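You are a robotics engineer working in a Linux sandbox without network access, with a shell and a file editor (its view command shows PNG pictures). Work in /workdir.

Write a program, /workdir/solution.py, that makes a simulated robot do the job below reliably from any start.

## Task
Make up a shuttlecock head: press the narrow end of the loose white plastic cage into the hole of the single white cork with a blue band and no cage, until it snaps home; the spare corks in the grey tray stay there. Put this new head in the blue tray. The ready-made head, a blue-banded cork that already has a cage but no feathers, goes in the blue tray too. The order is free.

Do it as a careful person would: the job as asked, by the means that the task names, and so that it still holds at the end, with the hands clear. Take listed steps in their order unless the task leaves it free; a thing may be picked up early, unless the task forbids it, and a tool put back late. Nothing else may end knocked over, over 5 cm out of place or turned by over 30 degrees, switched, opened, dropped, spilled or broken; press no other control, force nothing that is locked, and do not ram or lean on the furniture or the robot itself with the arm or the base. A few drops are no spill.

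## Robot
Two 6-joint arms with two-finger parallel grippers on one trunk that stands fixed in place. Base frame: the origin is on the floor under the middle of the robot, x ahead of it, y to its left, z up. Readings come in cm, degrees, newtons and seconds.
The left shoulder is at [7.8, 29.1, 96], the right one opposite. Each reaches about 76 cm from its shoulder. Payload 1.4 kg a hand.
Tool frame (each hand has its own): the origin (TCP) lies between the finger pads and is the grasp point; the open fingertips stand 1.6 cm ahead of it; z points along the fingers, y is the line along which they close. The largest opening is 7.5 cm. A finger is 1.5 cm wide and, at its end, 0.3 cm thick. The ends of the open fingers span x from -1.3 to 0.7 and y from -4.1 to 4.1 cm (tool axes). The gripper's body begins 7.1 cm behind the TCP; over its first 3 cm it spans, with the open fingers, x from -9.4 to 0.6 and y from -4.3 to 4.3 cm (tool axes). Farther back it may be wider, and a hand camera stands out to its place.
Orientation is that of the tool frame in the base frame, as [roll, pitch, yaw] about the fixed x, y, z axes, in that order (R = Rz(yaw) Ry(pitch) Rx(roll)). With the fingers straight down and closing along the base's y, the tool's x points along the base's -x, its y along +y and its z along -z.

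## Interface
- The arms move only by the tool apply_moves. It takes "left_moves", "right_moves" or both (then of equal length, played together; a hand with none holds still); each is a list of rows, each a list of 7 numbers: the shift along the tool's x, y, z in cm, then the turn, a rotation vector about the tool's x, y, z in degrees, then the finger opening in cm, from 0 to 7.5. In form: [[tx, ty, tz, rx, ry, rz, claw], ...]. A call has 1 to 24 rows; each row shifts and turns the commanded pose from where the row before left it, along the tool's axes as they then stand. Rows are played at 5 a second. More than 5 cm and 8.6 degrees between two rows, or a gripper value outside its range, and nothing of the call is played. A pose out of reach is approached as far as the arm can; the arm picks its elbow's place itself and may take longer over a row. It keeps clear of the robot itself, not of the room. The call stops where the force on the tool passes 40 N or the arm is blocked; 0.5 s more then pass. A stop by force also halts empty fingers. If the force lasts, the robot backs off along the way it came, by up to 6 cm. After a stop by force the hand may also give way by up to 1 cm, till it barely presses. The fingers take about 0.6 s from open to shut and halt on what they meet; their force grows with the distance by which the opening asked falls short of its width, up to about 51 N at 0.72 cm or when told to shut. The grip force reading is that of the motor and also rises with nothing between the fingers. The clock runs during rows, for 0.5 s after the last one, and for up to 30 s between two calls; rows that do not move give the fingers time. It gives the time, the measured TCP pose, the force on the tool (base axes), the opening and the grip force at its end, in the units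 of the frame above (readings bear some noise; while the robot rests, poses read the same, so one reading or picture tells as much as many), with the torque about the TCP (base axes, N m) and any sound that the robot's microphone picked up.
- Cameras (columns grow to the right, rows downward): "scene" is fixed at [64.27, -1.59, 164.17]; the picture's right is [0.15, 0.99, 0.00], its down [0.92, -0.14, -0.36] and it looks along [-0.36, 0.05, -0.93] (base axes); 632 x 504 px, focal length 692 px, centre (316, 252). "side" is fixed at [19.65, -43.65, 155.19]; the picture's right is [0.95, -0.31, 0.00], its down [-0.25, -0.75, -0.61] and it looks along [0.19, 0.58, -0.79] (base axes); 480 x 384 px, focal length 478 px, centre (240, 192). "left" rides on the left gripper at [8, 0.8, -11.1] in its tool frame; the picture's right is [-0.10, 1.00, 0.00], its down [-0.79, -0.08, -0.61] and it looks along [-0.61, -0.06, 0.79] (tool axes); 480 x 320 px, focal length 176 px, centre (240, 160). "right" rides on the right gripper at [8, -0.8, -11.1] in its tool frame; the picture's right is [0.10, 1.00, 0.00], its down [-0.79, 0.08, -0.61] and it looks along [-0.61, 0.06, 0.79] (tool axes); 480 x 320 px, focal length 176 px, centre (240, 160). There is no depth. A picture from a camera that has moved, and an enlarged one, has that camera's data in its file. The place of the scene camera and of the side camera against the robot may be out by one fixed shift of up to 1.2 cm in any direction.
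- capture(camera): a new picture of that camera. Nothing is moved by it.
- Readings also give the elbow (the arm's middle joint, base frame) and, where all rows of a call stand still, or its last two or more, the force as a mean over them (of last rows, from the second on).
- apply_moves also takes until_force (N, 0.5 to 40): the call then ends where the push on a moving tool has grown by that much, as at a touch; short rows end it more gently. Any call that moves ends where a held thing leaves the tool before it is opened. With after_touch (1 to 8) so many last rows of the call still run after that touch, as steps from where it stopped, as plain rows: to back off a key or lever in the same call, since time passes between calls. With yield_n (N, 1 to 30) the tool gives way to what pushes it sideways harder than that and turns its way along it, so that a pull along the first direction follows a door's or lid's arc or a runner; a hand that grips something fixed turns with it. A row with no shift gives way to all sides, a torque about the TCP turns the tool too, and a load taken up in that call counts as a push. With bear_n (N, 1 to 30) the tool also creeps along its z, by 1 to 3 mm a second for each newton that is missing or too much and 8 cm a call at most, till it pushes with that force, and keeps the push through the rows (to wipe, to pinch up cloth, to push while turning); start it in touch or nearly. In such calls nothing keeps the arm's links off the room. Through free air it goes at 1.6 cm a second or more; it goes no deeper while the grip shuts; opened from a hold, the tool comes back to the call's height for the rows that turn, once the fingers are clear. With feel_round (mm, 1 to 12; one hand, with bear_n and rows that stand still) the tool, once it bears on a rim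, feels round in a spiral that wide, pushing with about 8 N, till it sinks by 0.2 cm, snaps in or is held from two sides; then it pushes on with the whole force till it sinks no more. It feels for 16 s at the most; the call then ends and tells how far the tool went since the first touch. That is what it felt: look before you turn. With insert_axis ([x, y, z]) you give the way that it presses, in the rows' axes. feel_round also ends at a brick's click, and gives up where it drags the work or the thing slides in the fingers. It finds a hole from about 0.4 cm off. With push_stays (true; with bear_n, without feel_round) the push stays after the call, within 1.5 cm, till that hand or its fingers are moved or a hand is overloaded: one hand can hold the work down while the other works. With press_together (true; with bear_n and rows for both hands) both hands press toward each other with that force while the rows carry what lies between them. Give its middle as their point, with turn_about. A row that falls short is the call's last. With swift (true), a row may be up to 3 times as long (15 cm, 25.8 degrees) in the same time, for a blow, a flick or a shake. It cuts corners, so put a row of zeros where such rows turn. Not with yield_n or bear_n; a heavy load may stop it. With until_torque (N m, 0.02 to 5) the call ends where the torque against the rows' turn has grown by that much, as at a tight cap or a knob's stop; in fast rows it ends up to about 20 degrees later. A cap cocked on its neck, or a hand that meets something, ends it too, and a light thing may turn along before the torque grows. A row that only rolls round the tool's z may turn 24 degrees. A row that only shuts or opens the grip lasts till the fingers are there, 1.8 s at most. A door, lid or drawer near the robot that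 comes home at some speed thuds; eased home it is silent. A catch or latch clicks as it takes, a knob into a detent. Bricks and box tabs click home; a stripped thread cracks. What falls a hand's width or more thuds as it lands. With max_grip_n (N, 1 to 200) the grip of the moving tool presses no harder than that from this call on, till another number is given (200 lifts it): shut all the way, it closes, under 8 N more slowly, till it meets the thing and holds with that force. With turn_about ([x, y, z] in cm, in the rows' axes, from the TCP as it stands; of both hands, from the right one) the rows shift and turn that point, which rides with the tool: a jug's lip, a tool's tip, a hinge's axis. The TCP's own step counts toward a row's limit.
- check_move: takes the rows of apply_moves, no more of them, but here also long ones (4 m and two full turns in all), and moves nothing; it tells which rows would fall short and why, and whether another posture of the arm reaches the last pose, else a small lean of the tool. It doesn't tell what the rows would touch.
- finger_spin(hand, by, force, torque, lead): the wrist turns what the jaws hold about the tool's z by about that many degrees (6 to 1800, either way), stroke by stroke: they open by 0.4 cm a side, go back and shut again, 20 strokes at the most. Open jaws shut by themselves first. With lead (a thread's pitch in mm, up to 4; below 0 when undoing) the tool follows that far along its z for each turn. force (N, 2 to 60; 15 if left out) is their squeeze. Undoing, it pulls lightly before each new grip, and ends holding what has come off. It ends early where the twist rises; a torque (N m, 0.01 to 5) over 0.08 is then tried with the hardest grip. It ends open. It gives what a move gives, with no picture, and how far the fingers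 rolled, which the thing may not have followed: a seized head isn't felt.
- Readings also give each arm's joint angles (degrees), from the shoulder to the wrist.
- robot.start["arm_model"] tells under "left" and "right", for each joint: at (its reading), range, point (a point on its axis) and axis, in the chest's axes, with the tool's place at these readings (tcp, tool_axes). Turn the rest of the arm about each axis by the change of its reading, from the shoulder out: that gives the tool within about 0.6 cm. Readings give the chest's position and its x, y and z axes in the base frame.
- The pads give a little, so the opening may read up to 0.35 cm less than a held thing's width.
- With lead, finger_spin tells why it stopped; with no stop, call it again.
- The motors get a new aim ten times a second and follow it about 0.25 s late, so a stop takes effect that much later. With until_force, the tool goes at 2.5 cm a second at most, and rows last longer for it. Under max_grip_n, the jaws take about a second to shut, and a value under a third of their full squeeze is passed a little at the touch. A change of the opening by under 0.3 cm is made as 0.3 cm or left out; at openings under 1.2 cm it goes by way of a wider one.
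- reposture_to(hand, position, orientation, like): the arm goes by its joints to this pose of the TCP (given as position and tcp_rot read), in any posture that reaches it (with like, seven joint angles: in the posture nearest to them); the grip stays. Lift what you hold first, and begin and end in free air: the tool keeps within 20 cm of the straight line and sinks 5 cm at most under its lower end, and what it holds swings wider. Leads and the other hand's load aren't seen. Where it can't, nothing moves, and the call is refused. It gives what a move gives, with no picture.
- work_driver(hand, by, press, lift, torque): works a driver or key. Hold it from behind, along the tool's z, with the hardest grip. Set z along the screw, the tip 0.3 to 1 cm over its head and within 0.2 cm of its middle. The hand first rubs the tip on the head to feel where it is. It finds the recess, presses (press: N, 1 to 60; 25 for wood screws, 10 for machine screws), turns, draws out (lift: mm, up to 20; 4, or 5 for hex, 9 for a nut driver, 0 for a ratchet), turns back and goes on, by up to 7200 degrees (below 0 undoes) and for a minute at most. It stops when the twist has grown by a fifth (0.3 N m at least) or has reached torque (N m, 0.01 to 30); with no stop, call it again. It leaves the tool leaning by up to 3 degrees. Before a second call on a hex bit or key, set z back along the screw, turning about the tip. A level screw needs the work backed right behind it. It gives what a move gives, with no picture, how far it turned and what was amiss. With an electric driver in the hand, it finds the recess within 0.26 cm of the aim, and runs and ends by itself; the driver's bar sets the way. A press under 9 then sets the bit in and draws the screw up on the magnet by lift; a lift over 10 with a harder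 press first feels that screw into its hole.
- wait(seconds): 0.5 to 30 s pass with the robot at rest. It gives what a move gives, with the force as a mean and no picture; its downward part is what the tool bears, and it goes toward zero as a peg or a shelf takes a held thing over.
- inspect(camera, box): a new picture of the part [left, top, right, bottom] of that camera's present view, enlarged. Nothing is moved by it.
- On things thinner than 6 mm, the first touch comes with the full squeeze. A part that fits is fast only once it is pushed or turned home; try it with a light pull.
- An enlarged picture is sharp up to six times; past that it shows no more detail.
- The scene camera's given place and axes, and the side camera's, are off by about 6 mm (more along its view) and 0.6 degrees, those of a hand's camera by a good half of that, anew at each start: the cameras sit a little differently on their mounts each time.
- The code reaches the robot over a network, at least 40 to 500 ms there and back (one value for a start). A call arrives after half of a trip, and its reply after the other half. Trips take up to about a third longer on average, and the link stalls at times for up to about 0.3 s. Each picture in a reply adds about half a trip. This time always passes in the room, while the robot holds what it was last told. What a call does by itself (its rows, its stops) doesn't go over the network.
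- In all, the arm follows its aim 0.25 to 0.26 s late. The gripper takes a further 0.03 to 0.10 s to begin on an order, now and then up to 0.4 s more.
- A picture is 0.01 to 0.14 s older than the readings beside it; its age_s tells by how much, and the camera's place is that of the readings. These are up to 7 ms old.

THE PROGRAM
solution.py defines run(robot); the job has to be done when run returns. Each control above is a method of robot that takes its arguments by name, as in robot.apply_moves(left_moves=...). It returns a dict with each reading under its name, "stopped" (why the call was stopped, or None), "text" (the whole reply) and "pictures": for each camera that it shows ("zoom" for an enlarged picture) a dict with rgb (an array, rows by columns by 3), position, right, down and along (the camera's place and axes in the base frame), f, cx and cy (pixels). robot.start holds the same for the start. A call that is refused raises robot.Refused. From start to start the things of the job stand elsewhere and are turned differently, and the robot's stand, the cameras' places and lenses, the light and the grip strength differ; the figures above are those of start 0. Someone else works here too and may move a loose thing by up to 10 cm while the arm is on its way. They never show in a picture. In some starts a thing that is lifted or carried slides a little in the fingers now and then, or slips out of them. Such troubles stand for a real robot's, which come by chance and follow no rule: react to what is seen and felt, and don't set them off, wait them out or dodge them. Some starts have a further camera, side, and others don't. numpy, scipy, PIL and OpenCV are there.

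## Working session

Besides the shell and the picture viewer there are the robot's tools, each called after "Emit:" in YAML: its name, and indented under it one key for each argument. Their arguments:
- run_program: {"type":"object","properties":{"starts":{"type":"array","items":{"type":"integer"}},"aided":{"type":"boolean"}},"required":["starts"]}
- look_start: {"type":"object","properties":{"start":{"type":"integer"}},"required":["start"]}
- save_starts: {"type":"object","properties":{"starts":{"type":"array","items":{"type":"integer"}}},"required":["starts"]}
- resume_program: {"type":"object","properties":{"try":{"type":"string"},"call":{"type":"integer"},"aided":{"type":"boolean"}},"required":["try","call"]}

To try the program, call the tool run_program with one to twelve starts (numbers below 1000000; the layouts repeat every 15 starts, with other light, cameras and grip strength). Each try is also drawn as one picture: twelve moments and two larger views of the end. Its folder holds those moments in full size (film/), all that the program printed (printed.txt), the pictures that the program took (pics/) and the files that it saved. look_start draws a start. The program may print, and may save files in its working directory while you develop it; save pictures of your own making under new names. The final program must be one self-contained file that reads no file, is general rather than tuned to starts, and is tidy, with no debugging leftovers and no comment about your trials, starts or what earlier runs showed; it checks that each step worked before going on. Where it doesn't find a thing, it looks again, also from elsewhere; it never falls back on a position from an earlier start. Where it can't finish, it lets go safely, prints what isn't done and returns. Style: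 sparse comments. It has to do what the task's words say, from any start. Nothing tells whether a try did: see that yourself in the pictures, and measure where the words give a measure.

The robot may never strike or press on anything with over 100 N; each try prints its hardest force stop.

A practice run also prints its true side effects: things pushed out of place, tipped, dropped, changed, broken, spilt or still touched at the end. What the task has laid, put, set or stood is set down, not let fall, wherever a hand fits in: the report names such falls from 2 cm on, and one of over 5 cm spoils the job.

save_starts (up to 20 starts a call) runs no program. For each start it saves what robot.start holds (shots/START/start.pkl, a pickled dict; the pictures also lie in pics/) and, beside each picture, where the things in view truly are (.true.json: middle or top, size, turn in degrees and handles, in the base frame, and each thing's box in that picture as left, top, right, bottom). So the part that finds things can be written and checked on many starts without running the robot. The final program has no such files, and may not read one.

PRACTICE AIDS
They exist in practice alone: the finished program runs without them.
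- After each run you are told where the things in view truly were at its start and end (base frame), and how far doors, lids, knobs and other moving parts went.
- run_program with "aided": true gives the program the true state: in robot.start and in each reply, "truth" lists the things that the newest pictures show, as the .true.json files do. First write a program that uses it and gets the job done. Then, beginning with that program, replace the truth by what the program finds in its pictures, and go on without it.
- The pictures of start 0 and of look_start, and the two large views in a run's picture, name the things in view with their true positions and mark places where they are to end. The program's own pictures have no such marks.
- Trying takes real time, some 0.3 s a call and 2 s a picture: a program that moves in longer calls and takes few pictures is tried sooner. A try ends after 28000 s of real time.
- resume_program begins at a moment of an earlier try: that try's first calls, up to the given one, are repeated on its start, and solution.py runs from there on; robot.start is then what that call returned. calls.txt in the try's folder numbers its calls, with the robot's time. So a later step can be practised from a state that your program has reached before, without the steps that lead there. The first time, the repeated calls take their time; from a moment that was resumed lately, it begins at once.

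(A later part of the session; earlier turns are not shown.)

```bash
cd /workdir && cat src/d_vision.py
```

```text
# ---------------------------------------------------------------- pictures
# Everything is told by its blue-to-yellow tint against the table, which shadows leave alone.

def camera_axes(picture):
    return Rotation.from_matrix(np.array([picture["right"], picture["down"], picture["along"]], float)).as_matrix()


def camera_matrix(picture):
    """Takes a direction in the base frame to a pixel."""
    f = picture["f"]
    return np.array([[f, 0, picture["cx"] - 0.5], [0, f, picture["cy"] - 0.5], [0, 0, 1]]) @ camera_axes(picture)


def resample(picture, homography, size, fine, zone=True):
    """Brightness and blueness, measured against the table, on a grid that the homography maps into the picture."""
    shrink = np.array([[1 / fine, 0, 0.5 / fine - 0.5], [0, 1 / fine, 0.5 / fine - 0.5], [0, 0, 1]])
    image = cv2.warpPerspective(picture["rgb"].astype(np.float32), homography @ shrink, (size * fine, size * fine),
                                flags=cv2.INTER_LINEAR | cv2.WARP_INVERSE_MAP)
    image = cv2.resize(image, (size, size), interpolation=cv2.INTER_AREA) + 0.01
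    light = image.mean(2)
    table = (np.abs(image[..., 2] - image[..., 0]) < 0.35 * light) & (light > 5) & zone
    if table.sum() > 10:
        table &= light > 0.6 * np.percentile(light[table], 80)
        image /= np.median(image[table] / light[table, None], 0) * np.median(light[table])
    else:
        image *= 0
    image = cv2.GaussianBlur(image, (0, 0), 0.9)
    return image.mean(2), image[..., 2] - 0.25 * image[..., 0] - 0.75 * image[..., 1]


def grown(mask, size):
    return cv2.dilate(mask.astype(np.uint8), np.ones((size, size), np.uint8)) > 0


def enclosed(mask):
    """The inside of the convex hull of a mask's largest patch."""
    inside = np.zeros(mask.shape, np.uint8)
    patches = cv2.findContours(mask.astype(np.uint8), cv2.RETR_EXTERNAL, cv2.CHAIN_APPROX_SIMPLE)[0]
    if patches:
        cv2.fillConvexPoly(inside, cv2.convexHull(max(patches, key=cv2.contourArea)), 1)
    return ~grown(inside == 0, 3)


class View:
    """A square cut of a picture, n cells wide, that looks straight at a point."""

    def __init__(self, picture, point, half, n):
        self.eye = np.array(picture["position"], float)
        ray, camera = unit(point - self.eye), camera_axes(picture)
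        right = unit(np.cross(camera[1], ray))
        self.axes = np.array([right, np.cross(ray, right), ray])
        self.n, self.cell = n, 2 * half / n
        self.f = norm(point - self.eye) / self.cell
        fine = int(np.clip(np.ceil(picture["f"] / self.f / max(camera[2] @ ray, 0.3)), 1, 6))
        rays = np.array([[1, 0, (1 - n) / 2], [0, 1, (1 - n) / 2], [0, 0, self.f]])
        self.light, self.blue = resample(picture, camera_matrix(picture) @ self.axes.T @ rays, n, fine)
        self.chroma = self.blue / np.maximum(self.light, 0.22)
        self.grey = np.abs(self.chroma) < 0.13
        self.lit = ~grown((self.light < 0.4) & self.grey, 5 if n > 45 else 3)
        broad = int(0.8 / self.cell) * 2 + 1
        self.clear = self.lit & ~grown(~grown(self.chroma < 0.3, broad), broad + 4)  # neither the hand nor the tray

    def render(self, thing):
        """How much of each cell each paint covers."""
        samples, n = shape(thing.kind, round(0.7 * self.cell, 2)), self.n
        rays = samples[:, :3] @ thing.R.T + thing.p - self.eye
        local = rays @ self.axes.T
        facing = -np.einsum("ij,ij->i", samples[:, 3:6] @ thing.R.T, rays) / local[:, 2]
        paint = samples[:, 7].astype(int)
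        area = (np.where(paint == PLASTIC, np.abs(facing), np.maximum(facing, 0)) + samples[:, 6]) * (self.f / local[:, 2]) ** 2
        place = np.clip(local[:, :2] / local[:, 2:] * self.f + (n + 1) / 2, 0, n + 0.999)
        cell = place.astype(int)
        u, v = (place - cell).T
        at = (cell[:, 1] * (n + 2) + cell[:, 0]) * 5 + paint
        cover = np.bincount(np.r_[at, at + 5, at + 5 * (n + 2), at + 5 * (n + 3)],
                            np.tile(area, 4) * np.r_[(1 - u) * (1 - v), u * (1 - v), (1 - u) * v, u * v], 5 * (n + 2) ** 2)
        cover = cover.reshape(n + 2, n + 2, 5)[1:-1, 1:-1].astype(np.float32)
        cover[..., PLASTIC] = 1 - np.exp(-cover[..., PLASTIC])
        return cv2.GaussianBlur(cover, (0, 0), 0.9)


def expected_blue(cover):
    plastic = cover[..., PLASTIC]
    return CHROMA[PLASTIC] * plastic + (cover[..., 1:] @ CHROMA[1:]) * (1 - 0.6 * plastic)


def squashed(blue):
    return np.arcsinh(blue / 0.06).astype(np.float32)


def misfit_of(view, kind, other):
    """A function that gives the cell by cell misfit of a pose, with the colours fitted as well."""
    front = view.render(other) if other else np.zeros((view.n, view.n, 5))
    use = (view.lit if kind == "tray" else view.clear).copy()
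    if kind == "cage":
        use &= ~grown(~view.grey, 3) & (front[..., 1:].sum(2) < 0.1)
    if kind == "tray":
        use &= ~grown(front.sum(2) > 0.1, 3)
        outline = np.maximum(np.clip(view.chroma / 0.45 - 0.15, 0, 1), enclosed(view.chroma > 0.3))
    u, v = np.indices(use.shape)[:, use] / view.n - 0.5
    one = np.ones(len(u))

    def regress(columns, values, prior, firmness):
        A, prior = np.column_stack(columns), np.array(prior, float)
        return A @ (prior + np.linalg.solve(A.T @ A + np.diag(firmness), A.T @ (values - A @ prior))) - values

    def misfit(thing):
        cover = view.render(thing)[use]
        if kind == "tray":
            return (cover[:, BLUE] - outline[use]) / 0.15
        if kind == "cage":
            return regress([cover[:, PLASTIC], one, u, v], view.chroma[use], [CHROMA[PLASTIC], 0, 0, 0], [view.n ** 2 / 50, .1, .1, .1]) / 0.01
        plastic = np.maximum(cover[:, PLASTIC], front[use][:, PLASTIC])
        bare, veiled = cover[:, 1:] * (1 - plastic[:, None]), cover[:, 2:] * plastic[:, None]
        return regress([plastic, bare, veiled, bare[:, 1] * u, bare[:, 1] * v, one], view.blue[use],
                       [*CHROMA, *(0.2 * CHROMA[2:]), 0, 0, 0], np.full(11, 0.3)) / 0.025

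    return misfit, use


def fit(picture, thing, levels=((28, 0.6), (50, 0.3), (100, 0.0)), other=None):
    """Refines a pose from coarse to fine, and scores how well it matches the picture (1 at best)."""
    for n, spare in levels:
        view = View(picture, thing.middle, HALF[thing.kind] + spare, n)
        misfit, use = misfit_of(view, thing.kind, other)
        firm = np.eye(3) * (3 if n <= 50 else 0.3)
        if thing.kind == "cork":
            firm += 100 * np.outer(thing.axis, thing.axis)
        if thing.kind == "tray":
            firm = np.diag([60, 60, 1])

        def residual(x, start=thing):
            return np.r_[misfit(start.moved(x[:3], 25 * x[3:])), firm @ x[3:], x[:3] * (0.5, 0.5, 4 if start.kind == "tray" else 0.5)]

        def slopes(x):
            h = 0.4 * view.cell / (4 if thing.kind == "tray" else 1)
            return np.stack([(residual(x + e) - residual(x - e)) / (2 * h) for e in h * np.eye(6)], 1)

        x = least_squares(residual, np.zeros(6), slopes, loss="soft_l1", max_nfev=12, ftol=1e-4).x
        thing = thing.moved(x[:3], 25 * x[3:])
    cover = view.render(thing)
    body = cover.sum(2) > 0.15
    near = use & grown(body, 2 * int(0.12 * n / 2) + 1)
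    if thing.kind == "tray":
        plausible = thing.tilt < 12 and abs(thing.p[2] - TABLE) < 9 and (use & body).sum() > 0.15 * body.sum()
        thing.match = 1 - float(np.sqrt(np.mean((0.15 * misfit(thing)) ** 2))) if plausible else 0.0
        return thing
    if (view.clear & body).sum() < 0.45 * max(body.sum(), 20) or near.sum() < 20:
        thing.match = 0.0
        return thing
    if other and thing.kind == "cork":
        cover += view.render(other)
    drawn, seen = squashed(expected_blue(cover)[near]), squashed(view.blue[near])
    thing.match = float(np.nan_to_num(np.corrcoef(drawn, seen)[0, 1]))
    band = cover[near][:, BLUE] * (1 - cover[near][:, PLASTIC])
    if n > 45 and band.max() > 0.5 and band @ view.blue[near] < 0.13 * band @ band:
        thing.match *= 0.5
    return thing


def resting_poses(kinds, place):
    poses = [Thing(kind, np.zeros(3), turn([0, 0, yaw]) @ turn([0, tilt, 0]))
             for kind in kinds for tilt in RESTING[kind] for yaw in (range(0, 360, 20) if tilt % 180 else (0,))]
    return [thing.moved(flat(place - thing.middle) + UP * (TABLE - thing.bottom())) for thing in poses]


def search(picture, poses, reach, other=None):
    """The one of the poses, shifted by up to the reach, that best explains the picture."""
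    half = max(HALF[thing.kind] for thing in poses) + 0.3 + reach
    view = View(picture, poses[0].middle, half, int(6 * half))
    clear = view.clear & (view.render(other).sum(2) < 0.6) if other else view.clear
    seen, clear, pad = squashed(view.blue) * clear, clear.astype(np.float32), int(reach / view.cell)
    best, best_gain = poses[0], 0.0
    for thing in poses:
        drawn = squashed(expected_blue(view.render(thing)))[pad:-pad, pad:-pad]
        gain = 2 * cv2.matchTemplate(seen, drawn, cv2.TM_CCORR) - cv2.matchTemplate(clear, drawn ** 2, cv2.TM_CCORR)
        _, top, _, (u, v) = cv2.minMaxLoc(gain)
        if top > best_gain:
            ray = thing.middle - view.eye + view.cell * (view.axes[0] * (u - pad) + view.axes[1] * (v - pad))
            best, best_gain = thing.moved(view.eye + ray * (thing.middle[2] - view.eye[2]) / ray[2] - thing.middle), top
    return best


def follow_up(picture, thing, reach, other=None):
    """Fits a thing where it is expected or, failing that, wherever it is within the reach."""
    near = fit(picture, thing, other=other)
    if near.match > 0.9:
        return near
    far = fit(picture, search(picture, [thing], reach, other), other=other)
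    return far if far.match > near.match else near


def identify(picture, guess):
    """Fits a part; what looks like a cage may have a cork under it."""
    thing = fit(picture, guess)
    other = fit(picture, thing.taken_for("head")) if thing.kind == "cage" else thing
    return other if other.match > thing.match else thing


def onto_table(picture, thing):
    """Slides a thing along the line of sight until it rests on the table."""
    ray = thing.middle - picture["position"]
    return thing.moved(ray * (TABLE - thing.bottom()) / ray[2])


def levelled(tray, height):
    return Thing("tray", flat(tray.middle) + UP * height, turn([0, 0, bearing(tray.R[:, 0])]), tray.match)


class Plan:
    """A picture redrawn as a map of a level plane over the table."""
    corner, cell, n = np.array([-10.0, -55.0]), 0.25, 440

    def __init__(self, picture, height):
        grid = np.array([[self.cell, 0, self.corner[0]], [0, self.cell, self.corner[1]], [0, 0, height]])
        grid[:, 2] -= picture["position"]
        homography = camera_matrix(picture) @ grid
        v, u = np.indices((self.n, self.n))
        self.light, blue = resample(picture, homography, self.n, 2, np.abs(self.corner[0] + self.cell * u - 52) < 18)
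        self.light[homography[2, 0] * u + homography[2, 1] * v + homography[2, 2] < 3] = 0
        self.chroma = blue / np.maximum(self.light, 0.4) * (self.light > 0)

    def place(self, u, v):
        return np.r_[self.corner + self.cell * np.array([u, v]), TABLE]

    def spots(self):
        """Places of small things that stand out from the table, the plainest first."""
        hidden = grown((self.light < 0.4) & (np.abs(self.chroma) < 0.13), 3)
        level = np.clip(self.chroma * 500 + 128, 0, 255).astype(np.uint8)
        ground = (cv2.medianBlur(level, 41) - 128.0) / 500
        offset = cv2.GaussianBlur(np.clip(self.chroma - ground, -0.15, 0.15) * ~hidden, (0, 0), 1.5)
        score = cv2.GaussianBlur(np.abs(offset) * (np.abs(ground) < 0.035), (0, 0), 4.5)
        v, u = np.nonzero((score > 0.011) & (score >= cv2.dilate(score, np.ones((11, 11)))))
        return [self.place(u[i], v[i]) for i in np.argsort(-score[v, u])]

    def room(self):
        """How far each cell lies from anything that is not plain table."""
        plain = (np.abs(cv2.GaussianBlur(self.chroma, (0, 0), 2)) < 0.025) & (self.light > 0.4)
        return cv2.distanceTransform(plain.astype(np.uint8), cv2.DIST_L2, 5) * self.cell


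def find_trays(picture):
    """Rough poses of the large blue patches in a picture."""
    rim, foot = Plan(picture, TABLE + TRAY[2]), Plan(picture, TABLE)
    masks = [cv2.morphologyEx((plan.chroma > 0.25).astype(np.uint8), cv2.MORPH_CLOSE, np.ones((15, 15))) for plan in (rim, foot)]
    mask, trays = cv2.morphologyEx(masks[0] & masks[1], cv2.MORPH_OPEN, np.ones((9, 9))), []
    for outline in cv2.findContours(mask, cv2.RETR_EXTERNAL, cv2.CHAIN_APPROX_SIMPLE)[0]:
        if 0.3 < cv2.contourArea(outline) * rim.cell ** 2 / (TRAY[0] * TRAY[1]) < 1.5:
            centre, _, yaw = cv2.minAreaRect(outline)
            trays += [Thing("tray", rim.place(*centre), turn([0, 0, yaw + quarter])) for quarter in (0, 90)]
    return trays


def tray_contents(picture, tray):
    """The cells (points in the tray's frame) that something white covers in the tray."""
    plan = Plan(picture, tray.p[2] + 1.6)
    v, u = np.nonzero((plan.light > 0.55) & (plan.chroma < 0.3))
    cells = (np.c_[plan.corner + plan.cell * np.c_[u, v], np.zeros(len(u))] - flat(tray.p)) @ tray.R
    return cells[(np.abs(cells[:, :2]) < TRAY[:2] / 2 - 1.0).all(1)]


class Camera:
    """A fixed camera, or that of an arm, whose place on its mount is then corrected by the fingertips."""

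    def __init__(self, robot, name, arm=None):
        self.robot, self.name, self.arm = robot, name, arm
        self.first, self.offsets = robot.start["pictures"][name], []
        if arm:
            self.mount, self.mount_axes = arm.R.T @ (self.first["position"] - arm.p), camera_axes(self.first) @ arm.R

    def corrected(self, picture):
        if not self.arm:
            return picture
        self.arm.R = camera_axes(picture).T @ self.mount_axes
        self.arm.p = picture["position"] - self.arm.R @ self.mount
        offset = np.median(self.offsets, 0) if self.offsets else np.zeros(3)
        return {**picture, "position": picture["position"] + self.arm.R @ offset}

    def calibrate(self, picture):
        sights, misses = [], []
        for side in (-1, 1):
            tip = self.arm.p + self.arm.R @ [0.7, side * (self.arm.opening / 2 + 0.04), 1.6]
            view = View(picture, tip, 1.4, 70)
            labels = cv2.connectedComponents((view.light < 0.55).astype(np.uint8))[1]
            finger = labels == np.bincount(labels[-1][labels[-1] > 0], minlength=1).argmax()
            top = int(finger.any(1).argmax())
            if finger.mean() > 0.4 or not 6 < top < 58 or finger[top:top + 10].sum(1).max() > 16:
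                return
            edge = np.mean([np.nonzero(row)[0][0 if side > 0 else -1] for row in finger[top + 4:top + 10]])
            ray = unit(view.axes.T @ [edge - 34.5, top - 34.5, view.f])
            sights.append(np.eye(3) - np.outer(ray, ray))
            misses.append(sights[-1] @ (tip - picture["position"]))
        offset, residue = np.linalg.lstsq(np.vstack(sights), np.concatenate(misses), rcond=None)[:2]
        if residue.sum() < 0.12 ** 2 and norm(offset) < 1.6:
            self.offsets.append(self.arm.R.T @ offset)

    def whole(self):
        reply = self.robot.capture(camera=self.name)
        log_truth(reply) #DEV
        picture = reply["pictures"][self.name]
        if self.arm and self.arm.opening > 7.2:
            self.corrected(picture)
            self.calibrate(picture)
        return self.corrected(picture)

    def close_up(self, point, half):
        """An enlarged picture that shows half cm to each side of a point."""
        now = self.first
        if self.arm:
            now = {**now, **dict(zip(("right", "down", "along"), self.mount_axes @ self.arm.R.T)), "position": self.arm.p + self.arm.R @ self.mount}
        ray = point - now["position"]
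        right = unit(np.cross(now["down"], ray))
        corners = np.array([ray + half * (a * right + b * unit(np.cross(ray, right))) for a in (-1, 1) for b in (-1, 1)])
        corners = corners @ camera_matrix(now).T
        pixels = corners[:, :2] / np.maximum(corners[:, 2:], 0.1)
        full = np.array(now["rgb"].shape[1::-1])
        size = full * np.clip((np.ptp(pixels, axis=0) / full).max(), 1 / 6, 1)
        if size[0] > 0.85 * full[0]:
            return self.whole()
        low = np.clip((pixels.min(0) + pixels.max(0) - size) / 2, 0, full - size)
        reply = self.robot.inspect(camera=self.name, box=[int(v) for v in (*low, *(low + size))])
        log_truth(reply) #DEV
        return self.corrected(reply["pictures"]["zoom"])
```

```bash
cd /workdir && cat src/b_arm.py src/e_plan.py
```

```text
# ---------------------------------------------------------------- arms

@lru_cache(None)
def hand_points(opening):
    """Points on the fingers, the gripper's body and its camera, in the tool's frame."""
    points = [(x, y, z) for x in (-9.4, -4.5, 0.6) for y in (-5, 0, 5) for z in (-7.1, -10)]
    points += [(8 + x, y, -11.1 + z) for x in (-2, 2) for y in (-3, 3) for z in (-2, 1)]
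    for back, side, t in product((0, 0.8, 1.6, 2.5, 3.5, 5, 7), (-1, 1), (0, 0.33, 0.67, 1)):
        points += [(0.75 - t * (1.5 + back), side * (opening / 2 + thick), 1.6 - back) for thick in (0, 0.3 + 0.2 * back)]
    return np.array(points)


class Chain:
    """Kinematics of one arm in the base frame."""

    def __init__(self, start, side):
        m = start["arm_model"][side]
        chest, origin = np.array(start["chest axes"], float).T, np.array(start["chest position"], float)
        used = [i for i, (low, high) in enumerate(m["range"]) if high > low]
        self.q0 = np.array(m["at"], float)[used]
        self.low, self.high = np.array(m["range"], float)[used].T
        self.points = np.array(m["point"], float)[used] @ chest.T + origin
        self.axes = np.array([unit(chest @ np.array(m["axis"][i], float)) for i in used])
        self.p0 = chest @ np.array(m["tcp"], float) + origin
        self.R0 = Rotation.from_matrix(chest @ np.array(m["tool_axes"], float).T).as_matrix()
        self.shoulder = flat(self.points[0])

    def forward(self, q):
        """The tool's pose, and its rates per degree of each joint."""
        R, shift, points, axes = np.eye(3), np.zeros(3), [], []
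        for axis, point, change in zip(self.axes, self.points, q - self.q0):
            points.append(R @ point + shift)
            axes.append(R @ axis)
            R = R @ turn(axis * change)
            shift = points[-1] - R @ point
        p, axes = R @ self.p0 + shift, np.array(axes)
        return p, R @ self.R0, np.vstack([np.radians(np.cross(axes, p - np.array(points))).T, axes.T])

    def inverse(self, p, R):
        """Joint angles for a pose, and how far they stay from their ends (below 0: out of reach)."""
        q = np.array([-bearing(p - self.shoulder), 45, 95, 50, 90, 0.0])
        _, seed, rates = self.forward(q)
        q[5] = turn_of(swing(R[:, 2], seed[:, 2]) @ R @ seed.T) @ rates[3:, 5]
        for _ in range(14):
            p1, R1, rates = self.forward(q)
            miss = np.r_[p - p1, turn_of(R @ R1.T)]
            if np.abs(miss).max() < 0.005:
                return q, float(min((q - self.low).min(), (self.high - q).min(), q[2] - 18))
            step = np.linalg.solve(rates.T @ rates + 1e-5 * np.eye(6), rates.T @ miss)
            q += step * min(1, 25 / np.abs(step).max())
            q[2] = max(q[2], 3.0)
        return q, -99.0

    def margin(self, p, R):
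        wrist = p + R @ [-4.4, 0, -16.6]
        return self.inverse(p, R)[1] if norm(flat(wrist) - self.shoulder) < 57 else -99.0

    def nearest(self, p, R):
        """The point itself, or else the first one within reach on the way to the middle of the arm's range."""
        middle = self.shoulder + 32 * unit(flat(p) - self.shoulder) + UP * min(p[2], TABLE + 22)
        for point in np.linspace(p, middle, int(2 * norm(middle - p)) + 2):
            if self.margin(point, R) > 0.3:
                return point
        raise Setback("a pose is out of reach")


class Arm:
    """One arm, with its measured pose (p, R) and its commanded pose (aim, aim_R)."""

    def __init__(self, robot, side):
        self.robot, self.side, self.chain = robot, side, Chain(robot.start, side)
        self.held, self.level, self.heard_snap, self.aim_known = None, TABLE, False, False
        self.note(robot.start)
        self.aim, self.aim_R, self.claw = self.p, self.R, min(7.5, round(self.opening, 1))
        self.camera = Camera(robot, side, self)

    @property
    def load(self):
        """The held thing in the base frame."""
        return self.held and self.held.carried(self.p, self.R)

    def distance(self, point):
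        return norm(flat(point) - self.chain.shoulder)

    def note(self, reply):
        self.p = np.array(reply[self.side + "_position"], float)
        self.R = Rotation.from_euler("xyz", reply[self.side + "_tcp_rot"], degrees=True).as_matrix()
        self.opening, self.joints = reply[self.side + "_opening"], list(reply[self.side + "_joint angles"])
        self.heard_snap |= any(line.startswith("heard") and "snap" in line for line in reply["text"].splitlines())
        self.reply = reply #DEV

    def play(self, poses, claw=None, hold=0, **options):
        """Runs through the poses, one a row."""
        self.claw = self.claw if claw is None else claw
        poses = [(self.aim, self.aim_R), *poses]
        poses += poses[-1:] * hold
        for i in range(0, len(poses) - 1, 24):
            part = poses[i:i + 25]
            rows = [[*map(float, R0.T @ (p - p0)), *map(float, turn_of(R0.T @ R)), self.claw] for (p0, R0), (p, R) in zip(part, part[1:])]
            reply = self.robot.apply_moves(**{self.side + "_moves": rows}, **options)
            self.note(reply)
            self.aim, self.aim_R = part[-1]
            log_move(self, reply) #DEV
            if reply["stopped"] or "out of reach" in reply["text"]:
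                self.aim, self.aim_R, self.aim_known = self.p, self.R, False
                raise Setback(f"the {self.side} arm stopped: {reply['stopped'] or 'out of reach'}")

    def restate_aim(self):
        """Commands the present aim outright, since rows only shift it and a stop leaves it uncertain."""
        angles = Rotation.from_matrix(self.aim_R).as_euler("xyz", degrees=True)
        reply = self.robot.reposture_to(hand=self.side, position=self.aim.tolist(), orientation=angles.tolist(), like=self.joints)
        self.note(reply)
        log_move(self, reply) #DEV
        self.aim_known = not reply["stopped"]

    def nudge(self, shift, twist=(0, 0, 0), step=1.5, **options):
        R = turn(twist) @ self.aim_R
        self.follow([(self.chain.nearest(self.aim + shift, R), R)], step, **options)

    def settle(self, p, R, near=0.12, tries=4):
        """Corrects the command until the measured pose is the wanted one."""
        for _ in range(tries):
            if norm(p - self.p) < near and norm(turn_of(R @ self.R.T)) < 1.0:
                break
            self.nudge(0.7 * (p - self.p), 0.7 * turn_of(R @ self.R.T))

    def travel(self, p, R, level, **options):
        """A long move by way of the joints, with the hand and its load kept above a level."""
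        points = np.vstack([hand_points(self.claw)] + ([self.held.points()] if self.held else []))
        p, q = self.chain.nearest(p, R), self.chain.inverse(self.aim, self.aim_R)[0]
        change = self.chain.inverse(p, R)[0] - q
        n = int(max(norm(p - self.aim) / 2.2, np.abs(change).max() / 5)) + 2
        poses = []
        for t in np.arange(1, n) / n:
            point, axes, _ = self.chain.forward(q + t * change)
            lowest = min(level - (points @ axes[2]).min(), self.aim[2] + 2.5 * t * n, p[2] + 2.5 * (1 - t) * n)
            point[2] = max(lowest, self.aim[2] + t * (p[2] - self.aim[2]))
            poses.append((self.chain.nearest(point, axes), axes))
        self.follow(poses + [(p, R)], **options)

    def follow(self, poses, step=3.0, **options):
        """Runs through the poses in straight lines, cut into rows."""
        rows, (p0, R0) = [], (self.aim, self.aim_R)
        for p, R in poses:
            twist = turn_of(R @ R0.T)
            n = int(max(norm(p - p0) / step, norm(twist) / min(4 * step, 8))) + 1
            rows += [(p0 + (p - p0) * t, turn(twist * t) @ R0) for t in np.arange(1, n + 1) / n]
            p0, R0 = p, R
        self.play(rows, **options)

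    def creep(self, tip, shift):
        """Shifts a point of the tool with the elbow still, so that it does not skid outward when it meets something."""
        q = self.chain.inverse(self.aim, self.aim_R)[0]
        _, R, rates = self.chain.forward(q)
        rates = rates[:3] + np.radians(np.cross(rates[3:].T, R @ tip).T)
        q[[0, 1, 3]] += np.linalg.solve(rates[:, [0, 1, 3]], shift)
        self.follow([self.chain.forward(q)[:2]], step=0.4)

    def feel_down(self, tip, way, most, step=0.25):
        """Lowers a point of the tool along a line until it is held up; tells whether it was."""
        start, lags = self.p + self.R @ tip, []
        for _ in range(int(most / step) + 4):
            gone = self.p + self.R @ tip - start
            lags.append((self.aim - self.p) @ way)
            if lags[-1] > min(max(0.5, min(lags)) + 0.6, max(0.5, np.median(lags[:3])) + 0.5):
                return True
            if gone @ way > most:
                break
            self.creep(tip, way * step - 0.5 * (gone - way * (gone @ way)))
        return False

    def grip(self, force):
        self.play([], claw=0.0, hold=7, max_grip_n=force)

    def give(self, tip, force):
        """How far the soft joints yield when a point of the tool pushes with this force."""
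        _, R, rates = self.chain.forward(self.chain.inverse(self.p, self.R)[0])
        return (np.degrees(rates[:3]).T @ force + rates[3:].T @ np.cross(R @ tip, force)) / 100 / JOINT_STIFFNESS

    def pushing(self, tip, way):
        """The force along a line that the joints' lag behind their command amounts to."""
        lag = self.chain.inverse(self.aim, self.aim_R)[0] - self.chain.inverse(self.p, self.R)[0]
        each = self.give(tip, way)[:3]
        return float(lag[:3] @ each / (each @ each))

    def push(self, tip, way, forces, step=2.5):
        """Pushes along a line with each of the forces in turn, and with none across it."""
        q, each = self.chain.inverse(self.p, self.R)[0], self.give(tip, way)
        self.follow([self.chain.forward(q + force * each)[:2] for force in forces], step)


# ---------------------------------------------------------------- planning

GRIP_AT = {"cork": -0.55, "cage": RING, "head": RING - 0.1}
WIDTH = {"cork": 2.65, "cage": 3.85, "head": 3.85}
SQUEEZE = {"cork": 15, "cage": 200, "head": 30}
SPARE = 1.8  # how much wider than a thing the fingers open to take it
LEEWAY = {"tray": 1.2, "table": 2.8}  # and to leave it
PAD = -0.2  # the middle of the pads on the tool's x


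def first(items):
    return next(iter(items), None)


def posts_of(thing):
    """Upright cylinders (x, y, radius, height) that enclose a thing."""
    if thing.kind == "tray":
        rim = [(a, b) for a in np.linspace(-1, 1, 9) for b in np.linspace(-1, 1, 7) if max(abs(a), abs(b)) == 1]
        return [(*(thing.p + thing.R[:, :2] @ (edge * (TRAY[:2] / 2 - 0.7)))[:2], 1.0, TRAY[2]) for edge in np.array(rim)]
    parts = {"cork": [(-1, 1.4)], "cage": [(0.5, 1.4), (2.6, 2.0)], "head": [(-1, 1.4), (0.8, 1.4), (2.6, 2.0)]}[thing.kind]
    return [(*thing.at(z)[:2], r, thing.points()[:, 2].max() - thing.bottom()) for z, r in parts]


def clearance(points, posts):
    """The least gap between points (heights from the table) and posts, over the last axis of points."""
    gap = np.full(points.shape[:-2], 9.0)
    for x, y, radius, height in posts:
        beside = np.hypot(points[..., 0] - x, points[..., 1] - y) - radius
        gap = np.minimum(gap, np.maximum(beside, points[..., 2] - height).min(-1))
    return gap


def carry_height(a, b, posts):
    """How high the bottom of a load has to be on the way from a to b."""
    way = np.linspace(a[:2], b[:2], 30)
    return 1.5 + max([0.3] + [h for x, y, r, h in posts if np.hypot(*(way - (x, y)).T).min() < r + 5 + 0.08 * norm(b - a)])


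@dataclass
class Grasp:
    R: np.ndarray
    height: float  # the place on the thing's axis
    depth: float  # where that place lies on the tool's z

    def pose(self, thing):
        across = self.R[:, 1]
        R = swing(across, across - thing.axis * (across @ thing.axis)) @ self.R
        return thing.at(self.height) - R @ [PAD, 0, self.depth], R


def way_out(R):
    """The direction nearest to straight up in which open fingers leave a thing."""
    return unit(UP - R[:, 1] * R[2, 1])


def best_in_reach(arm, options, lift):
    """The cheapest of the options (cost, p, R, detail) that the arm reaches, also when lifted, without stretching."""
    def reached():
        for cost, p, R, detail in sorted(options, key=lambda option: option[0]):
            margin = arm.chain.margin(p, R)
            if margin > 6 and arm.chain.margin(p + lift * way_out(R), R) > 2:
                yield cost + max(0, 25 - margin) / 15, p, R, detail

    best = min(islice(reached(), 30), key=lambda option: option[0], default=None)
    return best and best[1:]


def best_grasp(arm, thing, posts, leans, cost):
    points, options = hand_points(WIDTH[thing.kind] + SPARE), []
    posts = [post for post in posts if norm(thing.p[:2] - post[:2]) < 16]
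    level = unit(np.cross(thing.axis, UP if thing.tilt % 179 > 20 else flat(thing.p) - arm.chain.shoulder))
    for spin, lean in product(range(0, 360, 15 if thing.upright else 5), leans):
        across = turn(thing.axis * spin) @ level
        if abs(across[2]) > 0.45:
            continue
        down = -unit(UP - across * across[2])
        R = turn(across * -lean) @ np.column_stack([np.cross(across, down), across, down])
        grasp = Grasp(R, GRIP_AT[thing.kind], 0.2)
        low = grasp.pose(thing)[0][2] + (points @ R[2]).min() - thing.bottom()
        grasp.depth += max(0, 0.45 - low) / -R[2, 2]
        if grasp.depth < 1.1:
            p = grasp.pose(thing)[0]
            gap = clearance(points @ R.T + p - UP * thing.bottom(), posts)
            sideways = angle(flat(-R[:, 0]), flat(p) - arm.chain.shoulder)
            options.append((cost(R) + 2 * grasp.depth + 4 * abs(across[2]) + sideways / 150 + 3 * max(0, 1.5 - gap), p, R, grasp))
    best = best_in_reach(arm, options, 3.0)
    return best and best[2]


def stances(held, standing):
    """Orientations of the hand in which to let go of its load."""
    if standing:
        R = swing(FINGERS_DOWN @ held.axis, UP) @ FINGERS_DOWN
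        return [turn([0, 0, yaw]) @ R for yaw in range(0, 360, 15)]
    poses = [hand_pose(0, lean, bank) for lean in range(-30, 50, 10) for bank in (-20, -10, 0, 10, 20)]
    return [turn([0, 0, yaw]) @ R for R in poses for yaw in range(0, 360, 15)]


def best_placing(arm, spots, posts, standing=False, tray=None):
    """The pose of the hand that brings its load to rest on one of the spots (point, cost), and its gap to other things."""
    held, options = arm.held, []
    hand, load = hand_points(WIDTH[held.kind] + LEEWAY["tray" if tray else "table"]), held.points()[::7]
    places, costs = np.array([spot for spot, _ in spots]), np.array([cost for _, cost in spots])
    for R in stances(held, standing):
        origin = -flat(R @ held.middle) - UP * (held.points() @ R[2]).min()
        points = np.vstack([hand, load]) @ R.T + origin
        digs = max(0, 0.3 - points[:len(hand), 2].min())
        points = points[points[:, 2] < 6] + (places * (1, 1, 0))[:, None]
        gap = clearance(points, posts)
        if tray:
            inside = (TRAY[:2] / 2 - 0.5 - np.abs((points - flat(tray.p)) @ tray.R[:, :2])).min(-1)
            gap = np.minimum(gap, np.maximum(inside, points[..., 2] - TRAY[2]).min(-1))
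        topple = 0 if standing else abs(angle(R @ held.axis, UP) - 80) / 35
        cost = costs + 3.5 * np.maximum(0, 1.1 - gap) + 0.7 * np.maximum(0, 2.2 - gap) + 4 * digs + topple + angle(R[:, 2], -UP) / 60 + norm(turn_of(R @ arm.aim_R.T)) / 150
        if digs < (0.3 if standing else 1.0):
            options += [(cost[i], places[i] + origin + UP * digs, R, gap[i]) for i in np.nonzero(gap > -0.5)[0]]
    return best_in_reach(arm, options, 5.0 if tray else 2.5)
```

```bash
cd /workdir && sed -n 1,290p src/f_job.py
```

```text
# ---------------------------------------------------------------- the job

SURE = {"cork": 0.85, "cage": 0.82, "head": 0.85, "tray": 0.85}
FINE, WIDE = ((50, 0.3), (100, 0.0)), ((20, 1.2), (32, 0.6), (50, 0.3), (100, 0.0))
PRESS_LEAN = 14  # puts the wrist in line with the cage
PRESS_FORCES = (10, 14, 17, 20, 23, 26, 29, 32, 35, 38)
HEAD_AREA = 14.0


class Table:
    """What is known of the things on the table."""

    def __init__(self, arms, kinds=tuple(RESTING)):
        self.arms, self.kinds, self.things, self.spots = arms, kinds, [], []
        self.tray, self.contents, self.room = None, np.zeros((0, 3)), np.zeros((Plan.n, Plan.n))

    def found(self, kind):
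        return sorted((thing for thing in self.things if thing.kind == kind), key=lambda thing: -thing.match)

    def forget(self, thing):
        self.things = [other for other in self.things if other is not thing]
        self.spots = [spot for spot in self.spots if norm(flat(thing.middle - spot)) > HALF[thing.kind]]

    def heads_in_tray(self):
        return min(2, int(len(self.contents) * Plan.cell ** 2 / HEAD_AREA + 0.58))

    def in_range(self, point):
        return point[0] > 20 and min(arm.distance(point) for arm in self.arms) < 69

    def in_tray(self, point):
        return bool(self.tray) and (np.abs((point - self.tray.p) @ self.tray.R[:, :2]) < TRAY[:2] / 2 + 0.5).all()

    def posts(self, without=None):
        known = self.things + ([self.tray] if self.tray else [])
        strange = [spot for spot in self.spots if all(norm(flat(thing.middle - spot)) > HALF[thing.kind] for thing in known)]
        posts = [post for thing in known if thing is not without for post in posts_of(thing)]
        return np.reshape(posts + [(x, y, 1.6, 2.6) for x, y, _ in strange], (-1, 4))

    def free_spots(self, cost):
        """The best places on the open table, with their cost."""
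        posts, spots = self.posts(), []
        for v, u in zip(*np.nonzero(self.room[::6, ::6] > 2.5)):
            spot = np.r_[Plan.corner + 6 * Plan.cell * np.array([u, v]), TABLE]
            gap = min([self.room[6 * v, 6 * u]] + [norm(spot[:2] - post[:2]) - post[2] for post in posts])
            if gap > 2.5 and self.in_range(spot):
                spots.append((spot, cost(spot) + max(0, 6.5 - gap)))
        return sorted(spots, key=lambda pair: pair[1])[:25]

    def scan(self, camera):
        """Adds what one camera shows."""
        picture = camera.whole()
        plan = Plan(picture, TABLE + 1.5)
        if not self.tray:
            trays = [fit(picture, tray, ((40, 2), (70, 1))) for tray in find_trays(picture) if self.in_range(tray.p)]
            best = max(trays, key=lambda tray: tray.match, default=None)
            if best and best.match > SURE["tray"]:
                self.tray = levelled(onto_table(picture, best), TABLE)
                self.contents = tray_contents(picture, self.tray)
        loads = [arm.load for arm in self.arms if arm.held]
        spots = [spot for spot in plan.spots() if self.in_range(spot) and not self.in_tray(spot)
                 and all(norm(flat(load.middle - spot)) > 5 for load in loads)][:24]
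        if not camera.arm:
            self.spots = self.spots or spots
            self.room = np.maximum(self.room, plan.room())
        for spot in spots:
            if any(norm(flat(thing.middle - spot)) < (6 if camera.arm else 3.3) for thing in self.things):
                continue
            guess = search(picture, resting_poses(self.kinds, spot), 2.0)
            if fit(picture, guess, ((40, 0.5),)).match > 0.55:
                close = camera.close_up(guess.middle, 6.5)
                thing = onto_table(close, identify(close, search(close, resting_poses(self.kinds, guess.middle), 1.5)))
                log('  candidate', camera.name, thing) #DEV
                resting = min(abs(thing.tilt - tilt) for tilt in RESTING[thing.kind]) < 15
                new = all(norm(thing.middle - other.middle) > 2.4 for other in self.things + loads)
                if thing.match > SURE[thing.kind] and resting and new and not self.in_tray(thing.middle):
                    self.things.append(thing)


class Job:
    def __init__(self, robot):
        self.arms = [Arm(robot, side) for side in ("left", "right")]
        self.fixed = [Camera(robot, name) for name in sorted(robot.start["pictures"]) if name not in ("left", "right")]
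        self.table, self.vertical, self.troubles = Table(self.arms), UP, (Setback, robot.Refused)
        self.regrasps, self.begun, self.pressed_fully = 0, False, False

    @property
    def snapped(self):
        return any(arm.heard_snap for arm in self.arms)

    @property
    def pressed_home(self):
        return self.snapped or self.pressed_fully

    def nearest_arms(self, point):
        return sorted(self.arms, key=lambda arm: arm.distance(point))

    # -- looking

    def park(self, arm):
        """Takes a hand out of the cameras' view; a loaded one stays low."""
        outward = np.sign(arm.chain.shoulder[1])
        goal = arm.chain.shoulder + 27 * heading(25 * outward) + UP * (TABLE + 22)
        if arm.held:
            aside = arm.chain.shoulder + 36 * heading(-8 * outward)
            self.carry(arm, *self.placing(arm, False, lambda spot: 0.3 * norm(flat(spot) - aside)), 3.5)
        elif norm(goal - arm.aim) > 1:
            if arm.aim[2] < TABLE + 10:
                arm.nudge(way_out(arm.R) * (TABLE + 10 - arm.aim[2]), step=2.0)
            arm.travel(goal, hand_pose(-40 * outward), TABLE + 8, claw=7.5)
        if not arm.aim_known:
            arm.restate_aim()

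    def accounted_for(self):
        kinds = [thing.kind for thing in self.table.things + [arm.held for arm in self.arms if arm.held]]
        pairs = not self.snapped and "cork" in kinds and "cage" in kinds
        return bool(self.table.tray) and kinds.count("head") + self.table.heads_in_tray() + pairs >= 2

    def survey(self):
        """Looks over the table, from more and more places until everything is accounted for."""
        for arm in self.arms:
            self.park(arm)
        self.table = Table(self.arms, ["head"]) if self.snapped else Table(self.arms)
        free = [arm for arm in self.arms if not arm.held]
        for camera in self.fixed + [arm.camera for arm in free]:
            self.table.scan(camera)
            if self.accounted_for():
                return
        for arm in free if len(free) == 2 else []:
            outward = np.sign(arm.chain.shoulder[1])
            for yaw, reach, lean in ((-55, 36, 0), (-25, 46, 15), (10, 38, 0)):
                goal = arm.chain.shoulder + reach * heading(yaw * outward) + UP * (TABLE + 15)
                arm.travel(goal, hand_pose(yaw * outward, lean), TABLE + 10)
                self.table.scan(arm.camera)
                if self.accounted_for():
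                    return
            self.park(arm)

    def closer_look(self, arm, thing):
        """Finds a thing again with the hand's camera."""
        seen = follow_up(arm.camera.close_up(thing.middle, 8.5), thing.moved(UP * (arm.level - thing.bottom())), 4.5, arm.load)
        seen = follow_up(arm.camera.close_up(seen.middle, HALF[seen.kind] + 1.2), seen, 1.0, arm.load)
        log('  closer', seen) #DEV
        if seen.match < SURE[thing.kind] or angle(seen.axis, thing.axis) > 18 or abs(seen.bottom() - TABLE) > 3.5:
            raise Setback(f"the {thing.kind} is not where it was")
        return seen

    def track(self, arm, thing):
        seen = follow_up(arm.camera.close_up(thing.middle, HALF[thing.kind] + 2.0), thing, 2.0)
        log('  track', seen, 'shift', seen.middle - thing.middle) #DEV
        if seen.match < 0.72 or norm(seen.middle - thing.middle) > 2.5 or angle(seen.axis, thing.axis) > 15:
            raise Setback(f"the {thing.kind} has moved")
        return seen

    def check_held(self, arm):
        """Measures how the load sits in the hand."""
        if arm.opening < 1.0:
            raise Setback(f"the {arm.held.kind} has slipped out")
        picture = arm.camera.close_up(arm.load.middle, HALF[arm.held.kind] + 1.6)
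        tries = []
        for shift, pivot in product(((0, 0, 0), (0, 0, 1.2), (1.2, 0, 0), (-1.2, 0, 0)), (0, 30, -30)):
            tries.append(fit(picture, arm.held.moved(shift, (0, pivot, 0)).carried(arm.p, arm.R), WIDE))
            if tries[-1].match > 0.8:
                break
        seen = max(tries, key=lambda thing: thing.match).seen_from(arm.p, arm.R)
        log('  held', seen, 'grip at', seen.at(GRIP_AT[seen.kind]), len(tries), 'spin', bearing(seen.R[:, 0]) % 22.5, 'o', arm.opening) #DEV
        if seen.match > 0.6 and norm(seen.middle - arm.held.middle) < 3 and abs(seen.middle[1]) < 1.2:
            arm.held = seen
            return True
        return False

    # -- handling

    def pick(self, arm, thing, leans, cost=lambda R: 0):
        """Takes a thing up, unless this arm has no grasp for it; tells whether it did."""
        posts, seen = self.table.posts(thing), thing
        for _ in range(3):
            grasp = best_grasp(arm, seen, posts, leans, cost)
            if not grasp:
                return False
            self.park(self.arms[arm is self.arms[0]])
            p, R = grasp.pose(seen)
            arm.travel(p + 7.5 * way_out(R), R, TABLE + 8, claw=7.5)
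            arm.camera.whole()
            seen = self.closer_look(arm, seen)
            shift = flat(seen.middle - thing.middle)
            if norm(shift) > 6:
                raise Setback(f"the {thing.kind} has moved")
            posts = self.table.posts(thing) + np.r_[shift, 0]
            p, R = grasp.pose(seen)
            if arm.chain.margin(p, R) > 3:
                break
        else:
            return False
        arm.nudge(p + 3.5 * way_out(R) - arm.p, turn_of(R @ arm.R.T), claw=WIDTH[thing.kind] + SPARE)
        for back in (1.2, 0.0):
            seen = self.track(arm, seen)
            p, R = grasp.pose(seen)
            arm.settle(p + (back + 1.8) * way_out(R), R, near=0.5, tries=2 if back else 0)
            arm.nudge(p + back * way_out(R) - arm.p, turn_of(R @ arm.R.T), step=0.7)
        arm.settle(p, R, near=0.2, tries=3)
        arm.grip(SQUEEZE[thing.kind])
        if not -0.7 < arm.opening - WIDTH[thing.kind] < 0.35:
            raise Setback(f"the fingers missed the {thing.kind}")
        arm.held, arm.level = seen.seen_from(arm.p, arm.R), seen.bottom()
        log('  picked; level', arm.level, 'mount', arm.camera.offsets[-1:]) #DEV
        self.vertical = seen.axis if seen.upright else UP
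        self.table.forget(thing)
        arm.nudge(2.6 * UP)
        self.check_held(arm)
        return True

    def carry(self, arm, p, R, above):
        """Brings the load to a height above the pose in which it would rest."""
        level = arm.level + carry_height(arm.p, p, self.table.posts()) + 0.6
        rise = level - arm.held.carried(arm.aim, arm.aim_R).bottom()
        if rise > 0.2:
            arm.nudge(UP * rise)
        arm.travel(p + UP * max(above, level - arm.held.carried(p, R).bottom()), R, level)

    def lower(self, arm, p, R):
        """Lowers the load to a pose, and on until something bears it."""
        arm.settle(p + UP * max(1.5, arm.p[2] - p[2]), R, near=0.4, tries=2)
        arm.nudge(p + 1.5 * UP - arm.p, turn_of(R @ arm.R.T), step=0.8)
        touched = arm.feel_down(arm.held.middle, -UP, arm.p[2] - p[2] + 1.8)
        log('  touched', touched, 'above nominal', arm.p[2] - p[2]) #DEV
        if not touched:
            raise Setback(f"nothing bears the {arm.held.kind}")

    def release(self, arm, where):
        width, arm.held = arm.opening, None
        for more in (0.5, LEEWAY[where]):
            arm.play([], claw=round(min(7.5, width + more), 2), hold=2)
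        arm.nudge(6 * way_out(arm.R), step=1.0)

    def ease_off(self, arm):
        """Takes the push off a load that has come to rest."""
        arm.creep(arm.held.middle, 0.6 * UP)

    def poise(self, arm):
        """Rights a standing load that the touch may have turned, and holds it a hair above the table."""
        table = arm.load.bottom() + 0.1
        arm.nudge(arm.p + 1.5 * UP - arm.aim, step=0.7)
        self.check_held(arm)
        R = swing(arm.load.axis, self.vertical) @ arm.R
        arm.settle(arm.p + UP * (table + 1.0 - arm.held.carried(arm.p, R).bottom()), R, near=0.3)
        for _ in range(12):
            height = arm.load.bottom() - table
            if height < 0.25:
                break
            arm.creep(arm.held.middle, -UP * min(0.25, height - 0.05))

    def placing(self, arm, standing, cost):
        """A pose that rests the load on the open table, standing if that is wanted and the hand can do it."""
        spots = [(flat(spot) + UP * arm.level, c) for spot, c in self.table.free_spots(cost)]
        for upright in (standing, False) if spots else ():
            plan = best_placing(arm, spots, self.table.posts(), upright)
            if plan:
                return plan[:2]
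        raise Setback("there is no free place on the table")

    def stand_on_table(self, arm, standing, cost):
        for _ in range(3):
            p, R = self.placing(arm, standing, cost)
            before = arm.held
            self.carry(arm, p, R, 2.0)
            self.check_held(arm)
            if angle(before.axis, arm.held.axis) < 8:
                break
        if arm.held.carried(p, R).upright:
            R = swing(R @ arm.held.axis, self.vertical) @ R
        self.lower(arm, p + UP * (arm.level - arm.held.carried(p, R).bottom()), R)

    def set_down(self, arm, home):
        """Puts the load where the home arm can work on it: a head lying, a part standing."""
        def cost(spot):
            reach = home.distance(spot)
            return 0.6 * (max(0, reach - 45) if arm.held.kind == "head" else max(0, reach - 40, 34 - reach)) + 0.08 * norm(spot - arm.p)

        self.stand_on_table(arm, arm.held.kind != "head", cost)
        if arm.held.kind != "head" and arm.load.tilt < 35:
            self.poise(arm)
        else:
            self.ease_off(arm)
        self.release(arm, "table")

    # -- the tray

    def tray_placing(self, arm, tray):
        contents = self.table.contents[::max(1, len(self.table.contents) // 30)]
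        posts = [(*(tray.p + tray.R @ cell)[:2], 0.6, 3.0) for cell in contents]
```

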